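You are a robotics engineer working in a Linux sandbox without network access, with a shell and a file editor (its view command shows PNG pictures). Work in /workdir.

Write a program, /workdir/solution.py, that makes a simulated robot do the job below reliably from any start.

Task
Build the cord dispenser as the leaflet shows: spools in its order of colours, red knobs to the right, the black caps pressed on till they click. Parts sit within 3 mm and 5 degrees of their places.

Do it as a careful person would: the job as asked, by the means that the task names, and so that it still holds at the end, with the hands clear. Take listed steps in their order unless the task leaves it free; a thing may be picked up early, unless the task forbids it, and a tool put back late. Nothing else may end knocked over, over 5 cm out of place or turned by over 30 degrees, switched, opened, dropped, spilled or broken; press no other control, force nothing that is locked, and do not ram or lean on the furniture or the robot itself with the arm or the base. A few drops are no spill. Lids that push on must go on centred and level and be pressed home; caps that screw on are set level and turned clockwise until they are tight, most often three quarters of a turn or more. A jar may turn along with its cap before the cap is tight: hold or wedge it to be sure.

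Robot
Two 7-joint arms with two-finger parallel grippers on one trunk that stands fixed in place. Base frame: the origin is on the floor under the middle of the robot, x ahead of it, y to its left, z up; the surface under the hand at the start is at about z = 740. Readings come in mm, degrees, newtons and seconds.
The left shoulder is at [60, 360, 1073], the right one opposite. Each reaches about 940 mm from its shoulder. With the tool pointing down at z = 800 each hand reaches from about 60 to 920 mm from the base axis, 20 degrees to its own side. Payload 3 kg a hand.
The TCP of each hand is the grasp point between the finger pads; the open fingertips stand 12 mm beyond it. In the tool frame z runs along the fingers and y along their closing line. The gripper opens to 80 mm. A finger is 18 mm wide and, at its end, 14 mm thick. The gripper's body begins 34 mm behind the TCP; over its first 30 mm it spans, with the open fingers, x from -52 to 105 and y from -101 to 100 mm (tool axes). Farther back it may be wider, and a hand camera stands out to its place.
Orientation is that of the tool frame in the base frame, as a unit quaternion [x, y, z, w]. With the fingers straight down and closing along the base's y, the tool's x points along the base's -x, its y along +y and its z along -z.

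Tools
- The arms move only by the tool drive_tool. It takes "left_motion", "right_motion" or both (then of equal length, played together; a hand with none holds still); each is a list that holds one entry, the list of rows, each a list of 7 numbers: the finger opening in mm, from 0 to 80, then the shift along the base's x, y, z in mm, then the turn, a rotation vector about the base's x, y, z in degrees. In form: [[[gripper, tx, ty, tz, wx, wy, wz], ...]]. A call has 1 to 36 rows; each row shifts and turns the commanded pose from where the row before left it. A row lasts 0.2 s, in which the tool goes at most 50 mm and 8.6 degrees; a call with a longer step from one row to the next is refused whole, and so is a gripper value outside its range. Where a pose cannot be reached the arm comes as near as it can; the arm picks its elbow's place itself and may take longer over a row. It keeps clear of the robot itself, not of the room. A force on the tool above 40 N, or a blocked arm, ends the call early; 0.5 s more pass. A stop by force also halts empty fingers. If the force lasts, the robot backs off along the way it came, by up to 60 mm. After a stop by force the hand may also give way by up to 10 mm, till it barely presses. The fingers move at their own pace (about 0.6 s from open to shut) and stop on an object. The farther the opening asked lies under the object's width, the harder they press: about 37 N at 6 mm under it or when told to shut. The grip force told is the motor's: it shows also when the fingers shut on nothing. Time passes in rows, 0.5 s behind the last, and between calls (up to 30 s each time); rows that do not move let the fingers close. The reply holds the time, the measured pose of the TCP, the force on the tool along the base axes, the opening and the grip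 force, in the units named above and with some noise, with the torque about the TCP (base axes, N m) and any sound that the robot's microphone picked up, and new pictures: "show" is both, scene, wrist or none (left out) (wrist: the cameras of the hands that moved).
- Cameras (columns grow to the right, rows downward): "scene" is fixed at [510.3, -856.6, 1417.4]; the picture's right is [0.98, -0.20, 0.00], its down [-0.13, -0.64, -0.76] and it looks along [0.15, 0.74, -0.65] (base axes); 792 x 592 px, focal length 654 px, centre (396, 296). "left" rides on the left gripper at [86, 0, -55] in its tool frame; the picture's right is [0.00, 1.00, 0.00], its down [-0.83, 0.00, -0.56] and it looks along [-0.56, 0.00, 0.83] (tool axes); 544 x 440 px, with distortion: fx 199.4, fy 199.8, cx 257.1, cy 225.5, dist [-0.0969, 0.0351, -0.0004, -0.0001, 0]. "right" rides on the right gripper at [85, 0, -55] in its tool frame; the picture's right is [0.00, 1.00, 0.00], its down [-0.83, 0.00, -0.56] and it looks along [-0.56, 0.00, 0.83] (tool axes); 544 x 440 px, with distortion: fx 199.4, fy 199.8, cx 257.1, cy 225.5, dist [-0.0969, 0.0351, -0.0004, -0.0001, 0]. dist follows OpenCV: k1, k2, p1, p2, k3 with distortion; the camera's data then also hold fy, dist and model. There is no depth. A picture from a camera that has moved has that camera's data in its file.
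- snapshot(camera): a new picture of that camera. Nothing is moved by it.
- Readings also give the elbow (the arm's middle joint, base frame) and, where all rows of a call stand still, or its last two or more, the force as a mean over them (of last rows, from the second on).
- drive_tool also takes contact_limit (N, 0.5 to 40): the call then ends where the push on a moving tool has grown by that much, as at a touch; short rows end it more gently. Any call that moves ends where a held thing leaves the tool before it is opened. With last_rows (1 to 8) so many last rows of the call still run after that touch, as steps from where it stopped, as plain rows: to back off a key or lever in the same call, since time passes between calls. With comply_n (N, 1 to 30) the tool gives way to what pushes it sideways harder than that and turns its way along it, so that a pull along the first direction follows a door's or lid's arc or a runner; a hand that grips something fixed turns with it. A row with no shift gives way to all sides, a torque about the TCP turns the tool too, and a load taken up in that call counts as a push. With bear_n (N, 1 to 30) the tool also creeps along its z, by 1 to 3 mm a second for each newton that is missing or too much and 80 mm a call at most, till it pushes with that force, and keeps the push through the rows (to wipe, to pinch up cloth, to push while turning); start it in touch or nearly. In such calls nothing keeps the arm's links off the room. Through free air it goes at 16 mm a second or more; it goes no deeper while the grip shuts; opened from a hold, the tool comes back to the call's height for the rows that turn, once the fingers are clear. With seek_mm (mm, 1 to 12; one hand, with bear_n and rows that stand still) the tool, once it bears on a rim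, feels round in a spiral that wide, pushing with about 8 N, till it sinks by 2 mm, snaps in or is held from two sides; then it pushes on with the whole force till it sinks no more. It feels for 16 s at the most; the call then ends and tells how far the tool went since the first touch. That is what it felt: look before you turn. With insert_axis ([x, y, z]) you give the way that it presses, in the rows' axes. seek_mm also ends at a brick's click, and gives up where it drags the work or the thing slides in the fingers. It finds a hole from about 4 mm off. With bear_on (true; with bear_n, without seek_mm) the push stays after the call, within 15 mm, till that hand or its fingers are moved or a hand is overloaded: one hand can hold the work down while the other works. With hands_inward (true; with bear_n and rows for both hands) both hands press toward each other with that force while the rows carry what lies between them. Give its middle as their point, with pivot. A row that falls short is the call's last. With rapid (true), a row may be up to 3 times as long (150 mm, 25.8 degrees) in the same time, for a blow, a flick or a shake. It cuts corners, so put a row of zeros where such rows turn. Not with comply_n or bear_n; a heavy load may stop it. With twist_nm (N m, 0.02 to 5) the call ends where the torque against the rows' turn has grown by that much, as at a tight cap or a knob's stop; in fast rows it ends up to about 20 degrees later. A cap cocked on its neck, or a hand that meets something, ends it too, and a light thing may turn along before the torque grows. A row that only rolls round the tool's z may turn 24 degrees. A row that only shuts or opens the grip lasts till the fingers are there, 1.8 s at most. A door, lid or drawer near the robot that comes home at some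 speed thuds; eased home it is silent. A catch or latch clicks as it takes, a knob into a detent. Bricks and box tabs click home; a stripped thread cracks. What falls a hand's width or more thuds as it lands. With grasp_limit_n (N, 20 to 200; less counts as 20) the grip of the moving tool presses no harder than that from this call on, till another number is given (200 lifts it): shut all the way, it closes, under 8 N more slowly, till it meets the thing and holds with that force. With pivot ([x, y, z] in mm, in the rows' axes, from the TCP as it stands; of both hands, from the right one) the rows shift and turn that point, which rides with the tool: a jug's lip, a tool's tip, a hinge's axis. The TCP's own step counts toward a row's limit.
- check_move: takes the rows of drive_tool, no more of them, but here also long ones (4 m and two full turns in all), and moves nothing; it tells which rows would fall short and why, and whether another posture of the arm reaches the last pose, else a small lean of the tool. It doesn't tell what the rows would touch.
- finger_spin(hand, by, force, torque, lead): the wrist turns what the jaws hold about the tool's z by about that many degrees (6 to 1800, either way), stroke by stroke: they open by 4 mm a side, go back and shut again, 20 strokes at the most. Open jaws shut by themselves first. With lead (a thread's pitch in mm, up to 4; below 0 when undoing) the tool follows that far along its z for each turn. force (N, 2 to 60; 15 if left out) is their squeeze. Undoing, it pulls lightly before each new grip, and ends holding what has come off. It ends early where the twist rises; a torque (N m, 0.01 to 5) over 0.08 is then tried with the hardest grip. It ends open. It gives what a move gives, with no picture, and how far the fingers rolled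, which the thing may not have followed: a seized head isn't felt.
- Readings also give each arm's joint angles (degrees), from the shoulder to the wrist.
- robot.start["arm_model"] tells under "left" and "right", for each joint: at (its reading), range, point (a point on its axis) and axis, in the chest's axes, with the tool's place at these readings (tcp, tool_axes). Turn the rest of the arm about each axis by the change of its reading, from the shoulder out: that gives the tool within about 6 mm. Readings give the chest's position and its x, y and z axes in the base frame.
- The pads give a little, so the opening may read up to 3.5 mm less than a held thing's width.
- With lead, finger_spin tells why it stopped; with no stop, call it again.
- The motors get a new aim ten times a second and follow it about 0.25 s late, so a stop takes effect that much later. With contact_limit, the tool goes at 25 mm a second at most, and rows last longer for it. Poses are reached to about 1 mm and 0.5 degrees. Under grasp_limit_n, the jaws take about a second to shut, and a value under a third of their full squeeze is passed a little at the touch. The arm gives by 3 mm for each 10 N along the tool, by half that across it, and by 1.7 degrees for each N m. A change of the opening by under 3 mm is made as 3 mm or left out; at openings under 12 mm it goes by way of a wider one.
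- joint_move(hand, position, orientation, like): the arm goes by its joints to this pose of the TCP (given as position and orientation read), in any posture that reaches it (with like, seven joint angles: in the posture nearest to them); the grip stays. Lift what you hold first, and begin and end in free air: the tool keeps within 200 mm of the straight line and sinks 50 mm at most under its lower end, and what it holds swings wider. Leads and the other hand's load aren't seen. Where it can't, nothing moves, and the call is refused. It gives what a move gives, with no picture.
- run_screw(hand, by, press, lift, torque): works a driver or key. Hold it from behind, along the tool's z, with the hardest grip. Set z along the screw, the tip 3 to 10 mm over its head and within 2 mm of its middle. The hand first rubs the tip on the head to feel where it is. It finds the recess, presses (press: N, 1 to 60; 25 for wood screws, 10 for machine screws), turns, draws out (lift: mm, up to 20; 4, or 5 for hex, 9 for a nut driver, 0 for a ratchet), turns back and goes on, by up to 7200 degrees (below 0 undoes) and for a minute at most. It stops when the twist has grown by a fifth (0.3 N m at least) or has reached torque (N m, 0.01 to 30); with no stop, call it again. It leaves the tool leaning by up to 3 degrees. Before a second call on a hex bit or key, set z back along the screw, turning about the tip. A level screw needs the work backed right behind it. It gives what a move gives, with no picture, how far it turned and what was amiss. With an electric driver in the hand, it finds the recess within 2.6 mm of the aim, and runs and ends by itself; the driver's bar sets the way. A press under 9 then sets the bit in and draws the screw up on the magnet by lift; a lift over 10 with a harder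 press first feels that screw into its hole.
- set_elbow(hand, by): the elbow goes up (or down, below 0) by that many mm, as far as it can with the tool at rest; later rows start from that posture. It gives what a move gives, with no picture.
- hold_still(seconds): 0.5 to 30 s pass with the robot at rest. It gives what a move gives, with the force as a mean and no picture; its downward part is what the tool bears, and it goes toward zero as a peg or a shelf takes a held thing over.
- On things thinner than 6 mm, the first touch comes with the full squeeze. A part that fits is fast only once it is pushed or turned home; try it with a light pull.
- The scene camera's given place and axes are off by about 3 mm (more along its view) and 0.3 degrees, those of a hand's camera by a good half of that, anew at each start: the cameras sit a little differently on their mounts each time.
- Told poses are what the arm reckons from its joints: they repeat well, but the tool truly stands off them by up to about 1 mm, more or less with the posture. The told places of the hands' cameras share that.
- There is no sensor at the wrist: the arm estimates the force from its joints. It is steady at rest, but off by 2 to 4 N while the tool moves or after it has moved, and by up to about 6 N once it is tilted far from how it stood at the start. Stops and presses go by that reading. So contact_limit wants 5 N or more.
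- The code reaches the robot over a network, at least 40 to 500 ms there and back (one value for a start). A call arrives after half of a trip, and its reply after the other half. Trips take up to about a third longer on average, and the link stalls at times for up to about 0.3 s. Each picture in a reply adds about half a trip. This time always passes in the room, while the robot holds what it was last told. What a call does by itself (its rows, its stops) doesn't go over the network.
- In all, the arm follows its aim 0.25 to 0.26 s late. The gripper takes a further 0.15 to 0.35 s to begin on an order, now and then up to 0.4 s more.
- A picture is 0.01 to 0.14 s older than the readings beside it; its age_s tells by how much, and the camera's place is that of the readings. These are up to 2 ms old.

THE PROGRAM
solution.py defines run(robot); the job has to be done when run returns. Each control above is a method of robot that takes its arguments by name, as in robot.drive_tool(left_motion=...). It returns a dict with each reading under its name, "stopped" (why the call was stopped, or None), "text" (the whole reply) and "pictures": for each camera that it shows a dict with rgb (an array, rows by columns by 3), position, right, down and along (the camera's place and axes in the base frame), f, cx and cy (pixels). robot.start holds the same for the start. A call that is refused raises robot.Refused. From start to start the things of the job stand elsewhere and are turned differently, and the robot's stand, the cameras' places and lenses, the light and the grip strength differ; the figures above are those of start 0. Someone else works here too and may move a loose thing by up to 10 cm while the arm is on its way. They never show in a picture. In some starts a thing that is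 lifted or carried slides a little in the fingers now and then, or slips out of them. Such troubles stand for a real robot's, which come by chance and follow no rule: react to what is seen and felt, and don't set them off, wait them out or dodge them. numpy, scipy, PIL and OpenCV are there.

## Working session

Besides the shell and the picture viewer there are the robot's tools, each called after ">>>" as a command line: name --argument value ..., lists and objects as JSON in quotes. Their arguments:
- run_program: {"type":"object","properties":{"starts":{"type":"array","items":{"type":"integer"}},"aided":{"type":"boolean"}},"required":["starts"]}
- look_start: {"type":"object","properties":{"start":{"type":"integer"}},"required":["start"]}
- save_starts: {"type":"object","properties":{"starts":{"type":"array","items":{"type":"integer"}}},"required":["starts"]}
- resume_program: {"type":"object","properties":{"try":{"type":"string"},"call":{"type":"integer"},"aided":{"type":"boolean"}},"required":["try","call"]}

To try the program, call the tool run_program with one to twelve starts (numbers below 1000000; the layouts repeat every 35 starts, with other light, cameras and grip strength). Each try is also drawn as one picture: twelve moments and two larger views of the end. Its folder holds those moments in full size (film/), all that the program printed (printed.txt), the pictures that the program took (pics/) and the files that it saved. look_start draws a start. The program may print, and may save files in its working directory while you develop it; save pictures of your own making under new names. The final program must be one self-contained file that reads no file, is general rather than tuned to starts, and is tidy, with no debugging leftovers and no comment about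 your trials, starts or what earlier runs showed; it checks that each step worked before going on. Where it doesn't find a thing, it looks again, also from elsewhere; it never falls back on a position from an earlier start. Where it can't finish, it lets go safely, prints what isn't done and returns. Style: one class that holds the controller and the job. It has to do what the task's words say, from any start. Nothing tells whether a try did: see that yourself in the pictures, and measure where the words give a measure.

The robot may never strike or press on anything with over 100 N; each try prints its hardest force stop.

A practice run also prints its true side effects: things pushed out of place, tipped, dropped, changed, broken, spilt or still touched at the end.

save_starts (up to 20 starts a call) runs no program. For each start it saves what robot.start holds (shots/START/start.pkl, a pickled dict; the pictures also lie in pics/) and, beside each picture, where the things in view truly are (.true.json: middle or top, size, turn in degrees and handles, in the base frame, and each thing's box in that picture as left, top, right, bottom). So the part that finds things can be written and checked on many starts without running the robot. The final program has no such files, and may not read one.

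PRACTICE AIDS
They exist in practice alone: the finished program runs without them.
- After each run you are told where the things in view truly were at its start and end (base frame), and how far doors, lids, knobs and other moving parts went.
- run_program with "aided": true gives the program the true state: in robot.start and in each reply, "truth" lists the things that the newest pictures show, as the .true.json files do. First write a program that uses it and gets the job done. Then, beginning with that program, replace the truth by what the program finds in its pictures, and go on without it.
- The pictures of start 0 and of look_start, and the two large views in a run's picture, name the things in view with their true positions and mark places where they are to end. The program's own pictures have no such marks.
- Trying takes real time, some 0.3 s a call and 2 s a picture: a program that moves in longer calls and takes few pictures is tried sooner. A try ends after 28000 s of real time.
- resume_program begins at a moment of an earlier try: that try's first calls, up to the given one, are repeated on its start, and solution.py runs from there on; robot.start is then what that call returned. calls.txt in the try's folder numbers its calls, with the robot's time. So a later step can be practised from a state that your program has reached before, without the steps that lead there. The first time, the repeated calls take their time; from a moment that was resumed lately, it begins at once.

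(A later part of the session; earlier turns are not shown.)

View /workdir/w/a.png

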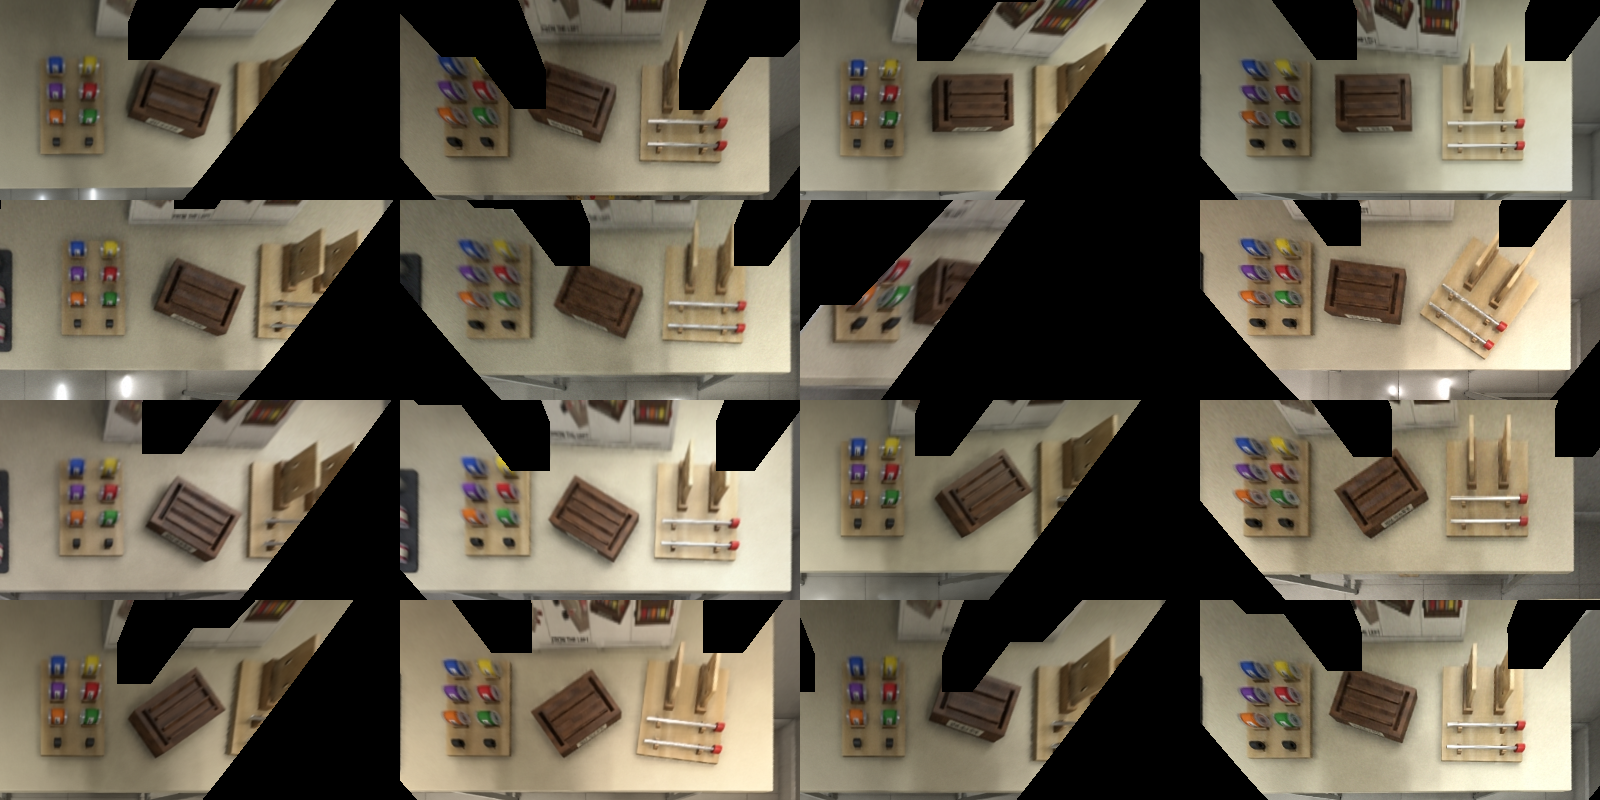

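```bash
cd /workdir; ls; ls dev runs; wc dev/core.py dev/exp1.py; cat dev/core.py
```

```text
dev
pics
runs
shots
solution.py
start0
w
dev:
__pycache__
base.py
core.py
exp1.py
m1.py
m2.py
m3.py
m4.py
m5.py
m6.py
m7.py
m7b.py
mont.py
vis.py

runs:
003_start0
004_start0
004_start14
004_start15
005_start0
006_start0
007_start0
007_start14
007_start15
007_start3
008_start17
008_start23
008_start5
009_start0
010_start0
011_start0
012_start0
013_start0
013_start14
014_start0
015_start0
016_start0
017_start0
  294  1926 13307 dev/core.py
  202   624 13366 dev/exp1.py
  496  2550 26673 total
from types import SimpleNamespace

import cv2
import numpy as np
from scipy.spatial.transform import Rotation

HANDS = ("left", "right")
X, Y, Z = np.eye(3)
DOWN = np.diag([-1.0, 1.0, -1.0])

# The hand camera as it is meant to sit in the tool frame.
CAMERA_PLACE = np.array([85.0, 0.0, -55.0])
CAMERA_AXES = Rotation.from_euler("YZ", [-34.2, 90], degrees=True).as_matrix()


# ---------------------------------------------------------------- geometry

def unit(v):
    return v / np.maximum(np.linalg.norm(v, axis=-1, keepdims=True), 1e-9)


def wrap(angle, period=360.0):
    return (angle + period / 2) % period - period / 2


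def turned(rotvec):
    return Rotation.from_rotvec(np.radians(rotvec)).as_matrix()


def axes_of(heading, pitch=0.0, roll=0.0):
    """Axes whose x points along heading and rises by pitch, rolled about the level heading."""
    (ch, cp, cr), (sh, sp, sr) = np.cos(np.radians([heading, pitch, roll])), np.sin(np.radians([heading, pitch, roll]))
    return (np.array([[ch, -sh, 0], [sh, ch, 0], [0, 0, 1]]) @ np.array([[1, 0, 0], [0, cr, -sr], [0, sr, cr]])
            @ np.array([[cp, 0, -sp], [0, 1, 0], [sp, 0, cp]]))


def pose_from(place, axes, near=0.0):
    """The pose (x, y, z, heading, pitch, roll) of a frame, its heading within half a turn of near."""
    heading, roll, dip = Rotation.from_matrix(axes).as_euler("ZXY", degrees=True)
    return np.array([*place, near + wrap(heading - near), -dip, roll])


def pose_at(place, heading, pitch=0.0, roll=0.0):
    return np.array([*place, heading, pitch, roll], float)


def point_on(pose, local):
    return pose[:3] + np.asarray(local, float) @ axes_of(*pose[3:]).T


def point_in(pose, point):
    return (np.asarray(point, float) - pose[:3]) @ axes_of(*pose[3:])


def compose(pose, local):
    return pose_from(point_on(pose, local[:3]), axes_of(*pose[3:]) @ axes_of(*local[3:]), pose[3] + local[3])


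def relative(pose, other):
    return pose_from(point_in(pose, other[:3]), axes_of(*pose[3:]).T @ axes_of(*other[3:]), other[3] - pose[3])


def inverse(pose):
    return relative(pose, np.zeros(6))


def shifted(pose, shift):
    return pose + np.r_[shift, 0, 0, 0]


# ----------------------------------------------------------------- cameras
# A hand's frame has x the way its camera faces, y along the closing line and z from the fingers to the wrist.

def make_view(picture, tcp, opening, mount):
    told = Rotation.from_matrix(np.array([picture["right"], picture["down"], picture["along"]], float).T).as_matrix()
    rgb = np.ascontiguousarray(picture["rgb"])
    view = SimpleNamespace(
        rgb=rgb, light=cv2.GaussianBlur((rgb.astype(np.float32) / 255) ** 2.2, (0, 0), 0.6),
        tcp=np.array(tcp, float), tool=told @ CAMERA_AXES.T, opening=opening, blocks=[],
        focal=np.array([picture["f"], picture.get("fy", picture["f"])]),
        centre=np.array([picture["cx"], picture["cy"]]), lens=np.array(picture.get("dist", np.zeros(5)), float))
    view.hand = pose_from(view.tcp, view.tool @ DOWN)
    return mounted(view, mount)


def mounted(view, mount):
    view.eye = view.tcp + view.tool @ (CAMERA_PLACE + mount[:3])
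    view.axes = view.tool @ CAMERA_AXES @ turned(mount[3:])
    return view


def project(view, points):
    q = (points - view.eye) @ view.axes
    depth = np.maximum(q[..., 2], 1.0)
    x, y = q[..., 0] / depth, q[..., 1] / depth
    r = np.minimum(x * x + y * y, 9.0)
    k1, k2, p1, p2, k3 = view.lens
    gain = 1 + r * (k1 + r * (k2 + r * k3))
    return np.stack([x * gain + 2 * p1 * x * y + p2 * (r + 2 * x * x),
                     y * gain + p1 * (r + 2 * y * y) + 2 * p2 * x * y], -1) * view.focal + view.centre


def behind(eye, points, pose, half):
    """Whether a box stands between the eye and each point."""
    start = point_in(pose, eye)
    way = point_in(pose, points) - start
    way = np.where(np.abs(way) < 1e-6, 1e-6, way)
    a, b = (-np.asarray(half) - start) / way, (np.asarray(half) - start) / way
    enter, leave = np.minimum(a, b).max(-1), np.maximum(a, b).min(-1)
    return (enter < leave) & (enter > 0) & (enter < 1)


def hand_boxes(opening):
    """Middles and half sizes of the palm and the fingers in the hand's frame."""
    boxes = [((0, 0, 74), (28, 102, 41))]
    for side in (-1, 1):
        boxes += [((0, side * (opening / 2 + 7), -2), (11, 9, 11)), ((0, side * (opening / 2 + 16), 22), (13, 12, 14))]
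    return boxes


def in_sight(view, points):
    uv = project(view, points)
    seen = ((uv > 4) & (uv < np.array(view.rgb.shape[1::-1]) - 5)).all(-1)
    eye, local = point_in(view.hand, view.eye), point_in(view.hand, points)
    for middle, half in hand_boxes(view.opening):
        seen &= ~behind(eye, local, pose_at(middle, 0), half)
    for pose, half in view.blocks:
        seen &= ~behind(view.eye, points, pose, half)
    return seen


def sample(image, uv):
    flat = uv.reshape(len(uv), -1, 2).astype(np.float32)
    values = cv2.remap(image, flat[..., 0], flat[..., 1], cv2.INTER_LINEAR, borderMode=cv2.BORDER_REPLICATE)
    return values.reshape(uv.shape[:-1] + image.shape[2:])


# ------------------------------------------------------------ edge fitting
# An outline is an array of rows: point, tangent, outward way, sign of the outward change (0: any), whether it shows.

def edge(a, b, out, count, sign=1, shows=True, inset=0.04):
    a, b = np.array(a, float), np.array(b, float)
    rows = np.empty((count, 11))
    rows[:, :3] = a + (b - a) * np.linspace(inset, 1 - inset, count)[:, None]
    rows[:, 3:] = [*(b - a) / np.linalg.norm(b - a), *out, sign, shows]
    return rows


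def arc(centre, u, v, radius, angles, out=None, sign=1, shows=True):
    c, s = np.cos(angles)[:, None], np.sin(angles)[:, None]
    rows = np.empty((len(angles), 11))
    rows[:, :3], rows[:, 3:6] = centre + radius * (c * u + s * v), c * v - s * u
    rows[:, 6:9] = c * u + s * v if out is None else out
    rows[:, 9], rows[:, 10] = sign, shows
    return rows


def placed(pose, parts):
    rows, axes = np.vstack(parts), axes_of(*pose[3:])
    rows[:, :9] = (rows[:, :9].reshape(-1, 3) @ axes.T).reshape(-1, 9)
    rows[:, :3] += pose[:3]
    return rows


def find_edges(view, image, outline, width, floor):
    """For each point of an outline the nearest clear edge across it: its place, normal and contrast."""
    points = outline[:, :3]
    uv = project(view, points)
    along = unit(project(view, points + 0.5 * outline[:, 3:6]) - uv)
    normal = np.stack([-along[:, 1], along[:, 0]], 1)
    normal *= np.where(((project(view, points + 0.5 * outline[:, 6:9]) - uv) * normal).sum(1) < 0, -1, 1)[:, None]
    steps = np.arange(-width - 2, width + 2.01, 0.5)
    grid = (uv[:, None, None] + steps[None, :, None, None] * normal[:, None, None]
            + np.array([-1.2, 0, 1.2])[None, None, :, None] * along[:, None, None])
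    profile = sample(image, grid).mean(2).reshape(len(uv), len(steps), -1)
    change = profile[:, 2:] - profile[:, :-2]
    sign = outline[:, 9:10]
    slope = np.where(sign == 0, np.sqrt((change ** 2).mean(2)), change.mean(2) * sign)
    contrast = slope / (np.abs(profile[:, 1:-1]).mean(2) + floor)
    steps = steps[1:-1]
    peak = np.zeros(slope.shape, bool)
    peak[:, 1:-1] = (slope[:, 1:-1] >= slope[:, :-2]) & (slope[:, 1:-1] > slope[:, 2:])
    merit = np.where(peak & (np.abs(steps) <= width), contrast * np.exp(-0.8 * (steps / width) ** 2), 0)
    row, best = np.arange(len(uv)), np.clip(merit.argmax(1), 1, len(steps) - 2)
    a, b, c = (slope[row, best + k] for k in (-1, 0, 1))
    offset = steps[best] + np.clip(0.25 * (a - c) / np.minimum(a - 2 * b + c, -1e-9), -0.5, 0.5)
    return uv + offset[:, None] * normal, normal, np.where(merit[row, best] > 0, contrast[row, best], 0)


def fit(views, model, guess, spread, widths=(6, 4, 2.5, 2), channel=lambda view: view.light, floor=0.01, weak=0.04):
    """Adjusts the numbers in guess, each within about its spread, until model(numbers, view) lies on the edges seen.

    Returns the numbers and, for the worst view, the share of the outline that found an edge.
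    """
    guess, spread = np.array(guess, float), np.array(spread, float)
    numbers, free = guess.copy(), np.flatnonzero(spread > 0)
    images = [channel(view) for view in views]

    def misses(values):
        return [((project(view, model(values, view)[keep, :3]) - uv) * normal).sum(1)
                for view, (keep, uv, normal, _) in zip(views, found)]

    for width in widths:
        found = []
        for view, image in zip(views, images):
            outline = model(numbers, view)
            keep = (outline[:, 10] > 1) | (outline[:, 10] > 0) & in_sight(view, outline[:, :3])
            if keep.sum() < 6:
                return guess, 0.0
            found.append((keep, *find_edges(view, image, outline[keep], width, floor)))
        trust = np.concatenate([np.clip(f[3] / weak - 0.5, 0, 2) / 2 for f in found])
        miss = np.concatenate(misses(numbers))
        slopes = np.stack([(np.concatenate(misses(numbers + 0.02 * step)) - miss) / 0.02
                           for step in np.eye(len(numbers))[free]], 1)
        for _ in range(4):
            weight = trust / (1 + (miss / max(0.3, width / 5)) ** 2) / 0.3 ** 2
            step = np.linalg.solve(slopes.T @ (slopes * weight[:, None]) + np.diag(spread[free] ** -2.0),
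                                   slopes.T @ (weight * miss) + (numbers - guess)[free] / spread[free] ** 2)
            numbers[free] -= step
            miss = miss - slopes @ step
    return numbers, min(np.mean((np.abs(m) < 1.0) & (f[3] > weak)) for m, f in zip(misses(numbers), found))


# ---------------------------------------------------------------- outlines

PLINTH_HALF = np.array([91.8, 63.75])
PLINTH_HEIGHT = 28.0
SLOT_X = 73.5
CHEEK_HALF = np.array([50.0, 4.5, 30.5])
ROW_Y = 28.0


def pad_outline(view):
    parts = []
    for side in (1, -1):
        inner, outer = side * (view.opening / 2 + 1), side * (view.opening / 2 + 9.4)
        parts += [edge((-8.75, inner, -9.57), (-8.75, outer, -9.57), -Z, 6, 1, 2, 0.2),
                  edge((-8.75, outer, -9.57), (-8.75, outer, 4.44), side * Y, 8, 1, 2, 0.15),
                  edge((-8.75, outer, 4.44), (10.93, outer, 4.44), side * Y, 8, 1, 2, 0.15),
                  edge((10.93, inner, 4.44), (10.93, outer, 4.44), X, 6, 1, 2, 0.2)]
    return placed(view.hand, parts)


def plinth_outline(pose, view):
    """The plinth's frame lies in the middle of its top, x to the right and y to the back."""
    (a, b), low, eye = PLINTH_HALF, -25.8, point_in(pose, view.eye)
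    parts = []
    for s in (1, -1):
        parts += [edge((-a, s * b, 0), (a, s * b, 0), s * Y, 30, 1, eye[1] * s < b - 3),
                  edge((-a, s * b, low), (a, s * b, low), s * Y - Z, 30, 1, eye[1] * s > b + 15),
                  edge((s * a, -b, 0), (s * a, b, 0), s * X, 24, 1, eye[0] * s < a - 3),
                  edge((s * a, -b, low), (s * a, b, low), s * X - Z, 24, 1, eye[0] * s > a + 15)]
        for t in (1, -1):
            parts.append(edge((s * a, t * b, low + 2), (s * a, t * b, -2), s * X + t * Y, 5, 1,
                              (eye[0] * s > a) != (eye[1] * t > b)))
    return placed(pose, parts)


def slot_outline(pose, view, side):
    inner, outer, half, eye = side * 68.23, side * 80.5, 51.55, point_in(pose, view.eye)
    return placed(pose, [edge((outer, -half, 0), (outer, half, 0), side * X, 16),
                         edge((inner, -half, 0), (inner, half, 0), -side * X, 16, 1, eye[0] * side > 38),
                         *(edge((inner, t * half, 0), (outer, t * half, 0), t * Y, 3) for t in (1, -1))])


def cheek_outline(pose, view, depth=44.0):
    """A cheek's frame lies in its middle, x along it and y through it; depth is how much of its height is in the open."""
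    (a, b, top), eye = CHEEK_HALF, point_in(pose, view.eye)
    face, end = np.copysign(b, eye[1]), np.copysign(a, eye[0])
    parts = []
    for s in (1, -1):
        parts += [edge((-a, s * b, top), (a, s * b, top), s * Y, 20, 0),
                  edge((s * a, -b, top), (s * a, b, top), s * X, 5, 0, inset=0.2),
                  edge((-end, s * b, top), (-end, s * b, top - depth), -end * X, 10, 0, eye[1] * s > 30),
                  edge((end, s * b, top), (end, s * b, top - depth), s * Y, 10, 0, abs(eye[0]) > a + 15 or eye[1] * s > 30),
                  arc((s * ROW_Y, face, 0.5), X, Z, 4.0, np.arange(12) * np.pi / 6, None, 0, abs(eye[1]) > 0.45 * eye[2])]
    return placed(pose, parts)


def cylinder_outline(pose, view, start, stop, radius, count, ends="outer", sign=1):
    """The outline of a cylinder along the x of pose. Its ends: "outer" as they stand out, "near" as on its near side."""
    eye = point_in(pose, view.eye)
    u = unit(eye * [0, 1, 1])
    v = np.cross(X, u)
    rim = np.arccos(min(radius / np.hypot(*eye[1:]), 0.99))
    parts = []
    for s, at in ((-1, start), (1, stop)):
        side = np.cos(rim) * u + s * np.sin(rim) * v
        parts.append(edge(start * X + radius * side, stop * X + radius * side, side, count, sign, inset=0.1))
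        angles = np.linspace(-0.8, 0.8, 11) * rim
        if ends == "outer" and (eye[0] - at) * s > 0:
            angles = angles + np.pi
        parts.append(arc(at * X, u, v, radius, angles, s * X, sign, ends != "none"))
    return placed(pose, parts)
```

```bash
cd /workdir; cat dev/exp1.py; cat solution.py
```

```text
import pickle
from core import *
np.set_printoptions(precision=2,suppress=True,linewidth=200)
SHOULDER={'left':np.array([60,360,1073.]),'right':np.array([60,-360,1073.])}
def stretch(hand,pose):
    up=axes_of(*pose[3:])[:,2]; v=pose[:3]+207*up-SHOULDER[hand]; a=v@up
    return np.hypot(np.linalg.norm(v-a*up)-88,a)
PARK={'left':pose_at((520,420,1000),0),'right':pose_at((520,-500,1000),0)}
class Exp:
    def __init__(s,robot):
        s.robot=robot; s.state=robot.start; s.aim={}; s.opening={}; s.mount={h:np.zeros(6) for h in HANDS}; s.log=[]; s.calls=0; s.truth={}
        for h in HANDS:
            s.aim[h]=np.zeros(6); s.aim[h]=s.measured(h); s.opening[h]=80.
        s.note(robot.start)
    def note(s,r):
        if r.get('truth'):
            for n in set(t['name'] for t in r['truth']):
                new=[t for t in r['truth'] if t['name']==n]; old=s.truth.get(n,[])
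                if n in('dispenser cheek','spool rod','rod cap') and len(new)==1 and len(old)==2:
                    far=max(old,key=lambda t:np.linalg.norm(np.subtract(t['centre'],new[0]['centre']))); new.append(far)
                s.truth[n]=new
    def T(s,n,key=None):
        t=s.truth[n]; t=t[0] if key is None else min(t,key=lambda t:key(np.array(t['centre'])))
        return pose_at(t['centre'],t['yaw'])
    def measured(s,h):
        return pose_from(s.state[h+'_position'],Rotation.from_quat(s.state[h+'_orientation']).as_matrix()@DOWN,s.aim[h][3])
    def st(s,h,tag):
        l=s.state; print('  ',tag,h,'t',l['time_s'],s.measured(h),'err',s.measured(h)-s.aim[h],'F',l[h+'_force'],'w',l[h+'_grip_width'],l['stopped'] or '', [x for x in l['text'].split('\n') if 'sound' in x.lower() or 'click' in x.lower()] or '')
    def rows(s,h,poses,speed,spin):
        rows=[]; a=s.aim[h]
        for b in poses:
            turn=np.degrees(Rotation.from_matrix(axes_of(*b[3:])@axes_of(*a[3:]).T).magnitude())
            n=int(np.ceil(max(np.linalg.norm(b[:3]-a[:3])/speed,max(turn,np.linalg.norm(b[3:]-a[3:]))/spin,1e-6)))
            last=a
            for k in range(1,n+1):
                c=a+(b-a)*k/n
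                w=np.degrees(Rotation.from_matrix(axes_of(*c[3:])@axes_of(*last[3:]).T).as_rotvec())
                rows.append(([float(s.opening[h]),*map(float,c[:3]-last[:3]),*map(float,w)],c)); last=c
            a=b
        return rows
    def move(s,h,*poses,speed=45,spin=7.5,rest=0,show=None,sync=True,**o):
        rows=s.rows(h,poses,speed,spin); end=poses[-1] if poses else s.aim[h]
        rows+=[([float(s.opening[h])]+[0.]*6,end)]*rest
        while rows:
            part,rows=rows[:36],rows[36:]
            k=dict(o); 
            if show and not rows: k['show']=show
            s.state=s.robot.drive_tool(**{h+'_motion':[[r for r,_ in part]]},**k); s.note(s.state); s.calls+=1
            s.aim[h]=part[-1][1].copy()
            if s.state['stopped']:
                s.aim[h]=s.measured(h); s.st(h,'STOP'); return False
        e=s.measured(h)-s.aim[h]
        if sync and (np.linalg.norm(e[:3])>2.5 or np.abs(e[3:]).max()>1): s.st(h,'resync'); s.aim[h]=s.measured(h)
        return True
    def step(s,h,d,**k): return s.move(h,shifted(s.aim[h],d),**k)
    def settle(s,h,pose,tol=0.4,**k):
        s.move(h,pose,rest=2,**k); es=[]
        for _ in range(4):
            e=pose-s.measured(h); es.append(e)
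            if np.abs(e[:3]).max()<tol and np.abs(e[3:]).max()<0.3: break
            s.move(h,s.aim[h]+0.7*e,rest=2)
        print('   settle',len(es),es[0],pose-s.measured(h))
    def travel(s,h,pose,level=850,**k):
        a=s.aim[h].copy(); b=pose.copy(); top=max(level,min(a[2],b[2]))
        a[2]=max(a[2],top); b[2]=max(b[2],top)
        return s.move(h,a,b,pose,**k)
    def grip(s,h,g):
        s.opening[h]=g; s.move(h,rest=5,sync=False); return s.state[h+'_grip_width']
    def view(s,h,tag,**info):
        s.move(h,rest=3,show='wrist',sync=False); r=s.state
        v=make_view(r['pictures'][h],r[h+'_position'],r[h+'_grip_width'],s.mount[h])
        s.log.append(dict(tag=tag,h=h,pic=r['pictures'][h],read={k:x for k,x in r.items() if k!='pictures'},mount=s.mount[h].copy(),**info))
        return v
    def gaze(s,target,heading,dist,pitch=0):
        A=axes_of(heading,pitch)@DOWN
        return pose_at(np.array(target)-A@(CAMERA_PLACE+dist*CAMERA_AXES[:,2]),heading,pitch)
    def calibrate(s,h):
        r=s.robot.start; v=make_view(r['pictures'][h],r[h+'_position'],r[h+'_grip_width'],np.zeros(6))
        m,sc=max((fit([v],lambda x,v:pad_outline(mounted(v,x)),[dx*.8,dy,dx*.6,0,0,0],[4,4,4,.1,.1,.2],(5,3,2,2)) for dx in(-3,0,3) for dy in(-3,0,3)),key=lambda r:r[1])
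        s.mount[h]=m; print('pads',h,m,sc)
    def plinth_model(s,p,v,cheeks):
        v.blocks=[(compose(p,pose_at((c*SLOT_X,0,14.5),90)),CHEEK_HALF+1) for c in cheeks]
        return np.vstack([plinth_outline(p,v)]+[slot_outline(p,v,c) for c in(1,-1) if c not in cheeks])
    def see_plinth(s,h,heads,cheeks,cal=False):
        g=s.T('dispenser plinth'); g[2]=768; V=[]
        for hd in heads:
            s.travel(h,s.gaze(g[:3],hd,200)); V.append(s.view(h,'plinth'))
            g=s.T('dispenser plinth'); g[2]=768
        def model(x,v):
            mounted(v,x[4:]); return np.vstack([s.plinth_model(pose_at(x[:3],x[3]),v,cheeks),pad_outline(v)])
        x,sc=fit(V,model,np.r_[g[:4],s.mount[h]],[3,3,1,1]+([3,3,3,.25,.25,.25] if cal else [0]*6))
        s.mount[h]=x[4:]; s.plinth=pose_at(x[:3],x[3]); print('plinth',h,x,'truth diff',x[:4]-g[:4],round(sc,2))
    def cheek(s,side):
        h='right'; c=s.T('dispenser cheek',lambda p:abs(p[2]-781)*0+np.linalg.norm(p[:2]-s.T('rod board')[:2])); c[3]+=90; c[3]=wrap(c[3],180)
        s.opening[h]=50; V=[]
        s.travel(h,s.gaze(c[:3]+[0,0,20],c[3]+55,170)); V.append(s.view(h,'cheek'))
        pitch=8; grasp=pose_at(c[:3]+[0,0,22],c[3],pitch)
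        s.travel(h,shifted(grasp,[0,0,45])); V.append(s.view(h,'cheek'))
        x,sc=fit(V,lambda x,v:cheek_outline(pose_at(x[:3],x[3]),v),c[:4],[3,3,2,2],floor=0.02); print('cheek',x,x-c[:4],sc); c=pose_at(x[:3],x[3])
        grasp=pose_at(c[:3]+[0,0,22],c[3],pitch); s.opening[h]=25
        s.settle(h,grasp,speed=15); w=s.grip(h,0); held=relative(s.measured(h),c); held[[1,3,5]]=0; print('held',held,w)
        s.view(h,'cheek held0',held=held)
        s.step(h,[0,0,20],speed=10); s.step(h,[0,0,55],speed=30)
        seat=compose(s.plinth,pose_at((side*SLOT_X,0,13.7),90)); t=compose(seat,inverse(held))
        s.travel(h,shifted(t,[0,0,40]),880,speed=30); s.view(h,'cheek held',held=held,plinth=s.plinth)
        s.settle(h,shifted(t,[0,0,19]),speed=10)
        s.move(h,shifted(t,[0,0,9]),speed=2,rest=1,sync=False)
        for r in (1,1.3,1.6,2,2.5):
            left=s.measured(h)[2]-t[2]; print('   left',left,s.state[h+'_force'])
            if left<11: break
            a=s.aim[h].copy(); s.move(h,*[a+[r*np.cos(q),r*np.sin(q),0,0.4*r*np.sin(2*q),0,0] for q in np.arange(8)*np.pi/4],a,rest=1,sync=False)
        else: raise RuntimeError('jam')
        a=s.measured(h); a[2]=t[2]-3; s.move(h,a,speed=3,rest=2,sync=False); s.st(h,'in'); print('   above seat',s.measured(h)[2]-t[2])
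        if s.measured(h)[2]-t[2]>1.5: raise RuntimeError('not seated')
        return held
    def drag(s,held):
        h='right'; sb=s.T('spool board'); Y0=sb[1]-82-92-18
        for X0 in np.arange(s.plinth[0],sb[0]-135,-2.):
            if stretch('left',pose_at((X0+28,Y0-46,788),-90))<700: break
        goal=pose_at((X0,Y0,768),-90); print('goal',goal)
        hand=relative(s.plinth,s.aim[h]); hand[2]+=0.5
        n=int(np.linalg.norm(goal[:2]-s.plinth[:2])/20)+2
        s.move(h,*[compose(s.plinth+(goal-s.plinth)*k/n,hand) for k in range(1,n+1)],speed=10,spin=2.5,rest=2,sync=False); s.st(h,'dragged')
    def release(s,h,g,up=45):
        s.grip(h,g); s.st(h,'open'); s.step(h,[0,0,up],speed=25)
    def spool(s,name,i,row):
        h='left'; c=s.T(name+' cord spool'); c[2]=765.5; c[3]=-90; s.opening[h]=60
        def cross(c):
            for roll in range(0,8):
                g=pose_at(c[:3]+[0,0,5],c[3],0,-roll)
                g=min((pose_at(c[:3],c[3],0,r) for r in(roll,-roll)),key=lambda g:stretch(h,g)); g=compose(g,pose_at((0,0,6),0))
                if stretch(h,g)<706: return g
        g=cross(c)
        if g is None:
            for pitch in range(0,-40,-1):
                g=compose(pose_at(c[:3],-180,pitch),pose_at((0,0,4),0))
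                if stretch(h,shifted(g,[0,0,30]))<704: break
            print('end grip',pitch); s.opening[h]=60
            s.travel(h,shifted(g,[0,0,70])); s.view(h,'spool far',name=name)
            s.opening[h]=54; s.move(h,shifted(g,[0,0,25])); s.move(h,g,speed=4,contact_limit=12); w=s.grip(h,0); s.st(h,'end gripped')
            s.step(h,[0,0,45],speed=20); s.view(h,'spool endheld',name=name)
            c=s.cradle.copy(); g=compose(pose_at(c[:3]+[0,0,0.5],-180,0),pose_at((0,0,4),0))
            s.travel(h,shifted(g,[0,0,25]),820,speed=30); s.move(h,g,speed=4,contact_limit=12); s.release(h,54,60); s.opening[h]=60
            g=cross(c)
        elif name=='iris': s.cradle=c
        s.travel(h,shifted(g,[0,-30,100])); s.view(h,'spool',name=name)
        s.move(h,shifted(g,[0,0,55])); s.view(h,'spool',name=name)
        s.opening[h]=38; s.move(h,shifted(g,[0,0,20])); s.move(h,g,speed=4,contact_limit=12,rest=2); w=s.grip(h,0); s.st(h,'gripped')
        held=relative(s.measured(h),c); held[[1,3,5]]=0; print(name,'held',held); s.view(h,'spool held0',held=held,name=name)
        s.step(h,[0,0,30],speed=15)
        seat=compose(s.plinth,pose_at((45.7*i,row*ROW_Y,15),0)); t=compose(seat,inverse(held))
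        s.travel(h,shifted(t,[0,0,45]),845,speed=30); s.view(h,'spool held',held=held,name=name,plinth=s.plinth)
        s.settle(h,shifted(t,[0,0,32]),speed=10)
        s.move(h,t,speed=4,contact_limit=8,rest=2); s.st(h,'down'); s.release(h,38,55)
        s.view(h,'spool placed',name=name,plinth=s.plinth); print(name,'at',point_in(s.plinth,s.T(name+' cord spool')[:3]))
    def park(s,h):
        s.opening[h]=80; s.travel(h,PARK[h],900)
    def part1(s):
        for h in HANDS: s.calibrate(h)
        s.travel('left',pose_at((720,130,985),0)); s.view('left','overview'); s.park('left')
        s.travel('right',pose_at((720,-400,985),0)); s.view('right','overview')
        s.travel('right',pose_at((720,-140,985),0)); s.view('right','overview')
        s.travel('right',pose_at((700,s.T('dispenser plinth')[1]-90,900),0,30)); s.view('right','leaflet')
        s.travel('right',pose_at((560,-140,960),0,-15)); s.view('right','edge')
        s.see_plinth('right',(0,90,45),[],True)
        held=s.cheek(1); s.drag(held); s.release('right',30)
        s.see_plinth('right',(10,70),[1])
        s.cheek(-1); s.release('right',30); s.view('right','cheeks in'); s.park('right')
        s.see_plinth('left',(0,-90,-45),[1,-1],True)
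        for name,i,row in [('fern',-1,1),('iris',1,1),('cobalt',0,1),('cherry',-1,-1),('tangerine',0,-1),('canary',1,-1)]: s.spool(name,i,row)
        s.see_plinth('left',(0,-90),[1,-1]); s.park('left')

    def mark(s,name):
        pickle.dump({k:v for k,v in s.__dict__.items() if k not in('robot','log','state')},open(f'mark_{name}.pkl','wb')); print('MARK',name,s.calls)
    def load(s,path): s.__dict__.update(pickle.load(open(path,'rb')))
    def hold(s):
        h='left'; top=compose(s.plinth,pose_at((-SLOT_X,0,44.5+12),0,10)); s.opening[h]=0
        s.travel(h,shifted(top,[0,0,12])); s.move(h,shifted(top,[0,0,-6]),speed=3,rest=3,sync=False); s.st(h,'hold')
    def rod_pick(s,k):
        h='right'; t=sorted(s.truth['spool rod'],key=lambda t:t['centre'][0])[k]
        hd=wrap(t['yaw'],180)+90; c=pose_at(t['centre'],hd); c=compose(c,pose_at((-85,0,0),0)); c[2]=766.5; V=[]
        s.opening[h]=50
        s.travel(h,s.gaze(point_on(c,(70,0,0)),hd-90,190)); V.append(s.view(h,'rod'))
        def grasp(c): return compose(c,pose_at((-7,0,2),-180,-45))
        s.travel(h,shifted(grasp(c),[0,0,50])); V.append(s.view(h,'rod'))
        x,sc=fit(V,lambda x,v:rod_outline(pose_at(x[:3],x[3]),v),c[:4],[3,3,2,1],floor=0.02); print('rod',x,x-c[:4],sc); c=pose_at(x[:3],x[3])
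        s.opening[h]=32; s.move(h,shifted(grasp(c),[0,0,20])); s.move(h,grasp(c),speed=4,contact_limit=12); s.settle(h,grasp(c)); s.grip(h,0); s.st(h,'gripped')
        held=relative(s.measured(h),c); print('held',held); s.held=held
        s.rod_in_hand('rod held0')
        s.step(h,[0,0,40],speed=10); s.rod_in_hand('rod held1')
    def rod_in_hand(s,tag):
        v=s.view('right',tag,held=s.held,plinth=s.plinth)
        x,sc=fit([v],lambda x,v:rod_outline(compose(v.hand,x),v),s.held,[2,1,1,1,2,0],floor=0.02); print(tag,x,'tip',point_on(x,(179,0,0))-point_on(s.held,(179,0,0)),sc); return v,x
    def rod_front(s,row):
        h='right'; s.hole=compose(s.plinth,pose_at((SLOT_X+4.5,row*ROW_Y,14.3),180))
        t=compose(compose(s.hole,pose_at((-179-18,0,0),0)),inverse(s.held)); t[3]=wrap(t[3]); print('front',t)
        s.travel(h,t,820,speed=20); s.settle(h,t); v,x=s.rod_in_hand('rod front')
    def part2(s):
        s.mark('spools'); s.see_plinth('right',(90,40),[1,-1]); s.rod_pick(1); s.hold(); s.rod_front(1); s.mark('front')
def rod_outline(pose,view):
    return np.vstack([cylinder_outline(pose,view,-9,9,10,8,'outer',0),cylinder_outline(pose,view,14,179,3.5,30,'none',0),
        cylinder_outline(pose,view,170,179,3.5,3,'outer',0)[-11:]])
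import sys,pickle,traceback
sys.path.insert(0,'/workdir/dev')
from exp1 import *
def run(robot):
    s=Exp(robot); s.load('/workdir/runs/016_start0/mark_cap.pkl'); s.calls=0; h='right'; l='left'; held=s.capheld
    def extra(): return [l for l in s.state['text'].split('\n') if not l.startswith(('left','right','chest','time','stopped'))]
    tip=compose(s.plinth,pose_at((-91,27.7,13.8),0)); A=axes_of(*tip[3:])
    def cap(x): return compose(compose(tip,pose_at((x-9,0,0),0)),inverse(held))
    s.move(l,cap(11),speed=2,rest=1,sync=False)
    p0={k:s.measured(k) for k in HANDS}
    for i in range(16):
        rows={}
        for k,sg in((l,1),(h,-1)):
            e=(p0[k]-s.measured(k))[:3]@A; e[0]=0; d=A@(0.8*e+[sg*2.5,0,0]); rows[k+'_motion']=[[[0,*map(float,d/2),0,0,0]]*2+[[0]*7]*2]
        s.state=robot.drive_tool(**rows); s.note(s.state)
        a,b=[(s.measured(k)-p0[k])[:3]@A for k in (l,h)]
        print(i,'closed',round(a[0]-b[0],1),a,b,s.state['left_force'],s.state['right_force'],(s.state['stopped'] or '')[:60],extra())
        if abs(s.state['left_force'][1])>35 or 'click' in s.state['text'] or s.state['stopped']: break
    s.view(l,'cap on'); print(s.state['text'][-300:])
    for n in ('rod cap','spool rod','dispenser plinth'): print(n,[point_in(s.plinth,t['centre']).round(1).tolist() for t in s.truth[n]],end='; ')
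    pickle.dump(s.log,open('data.pkl','wb'))
```

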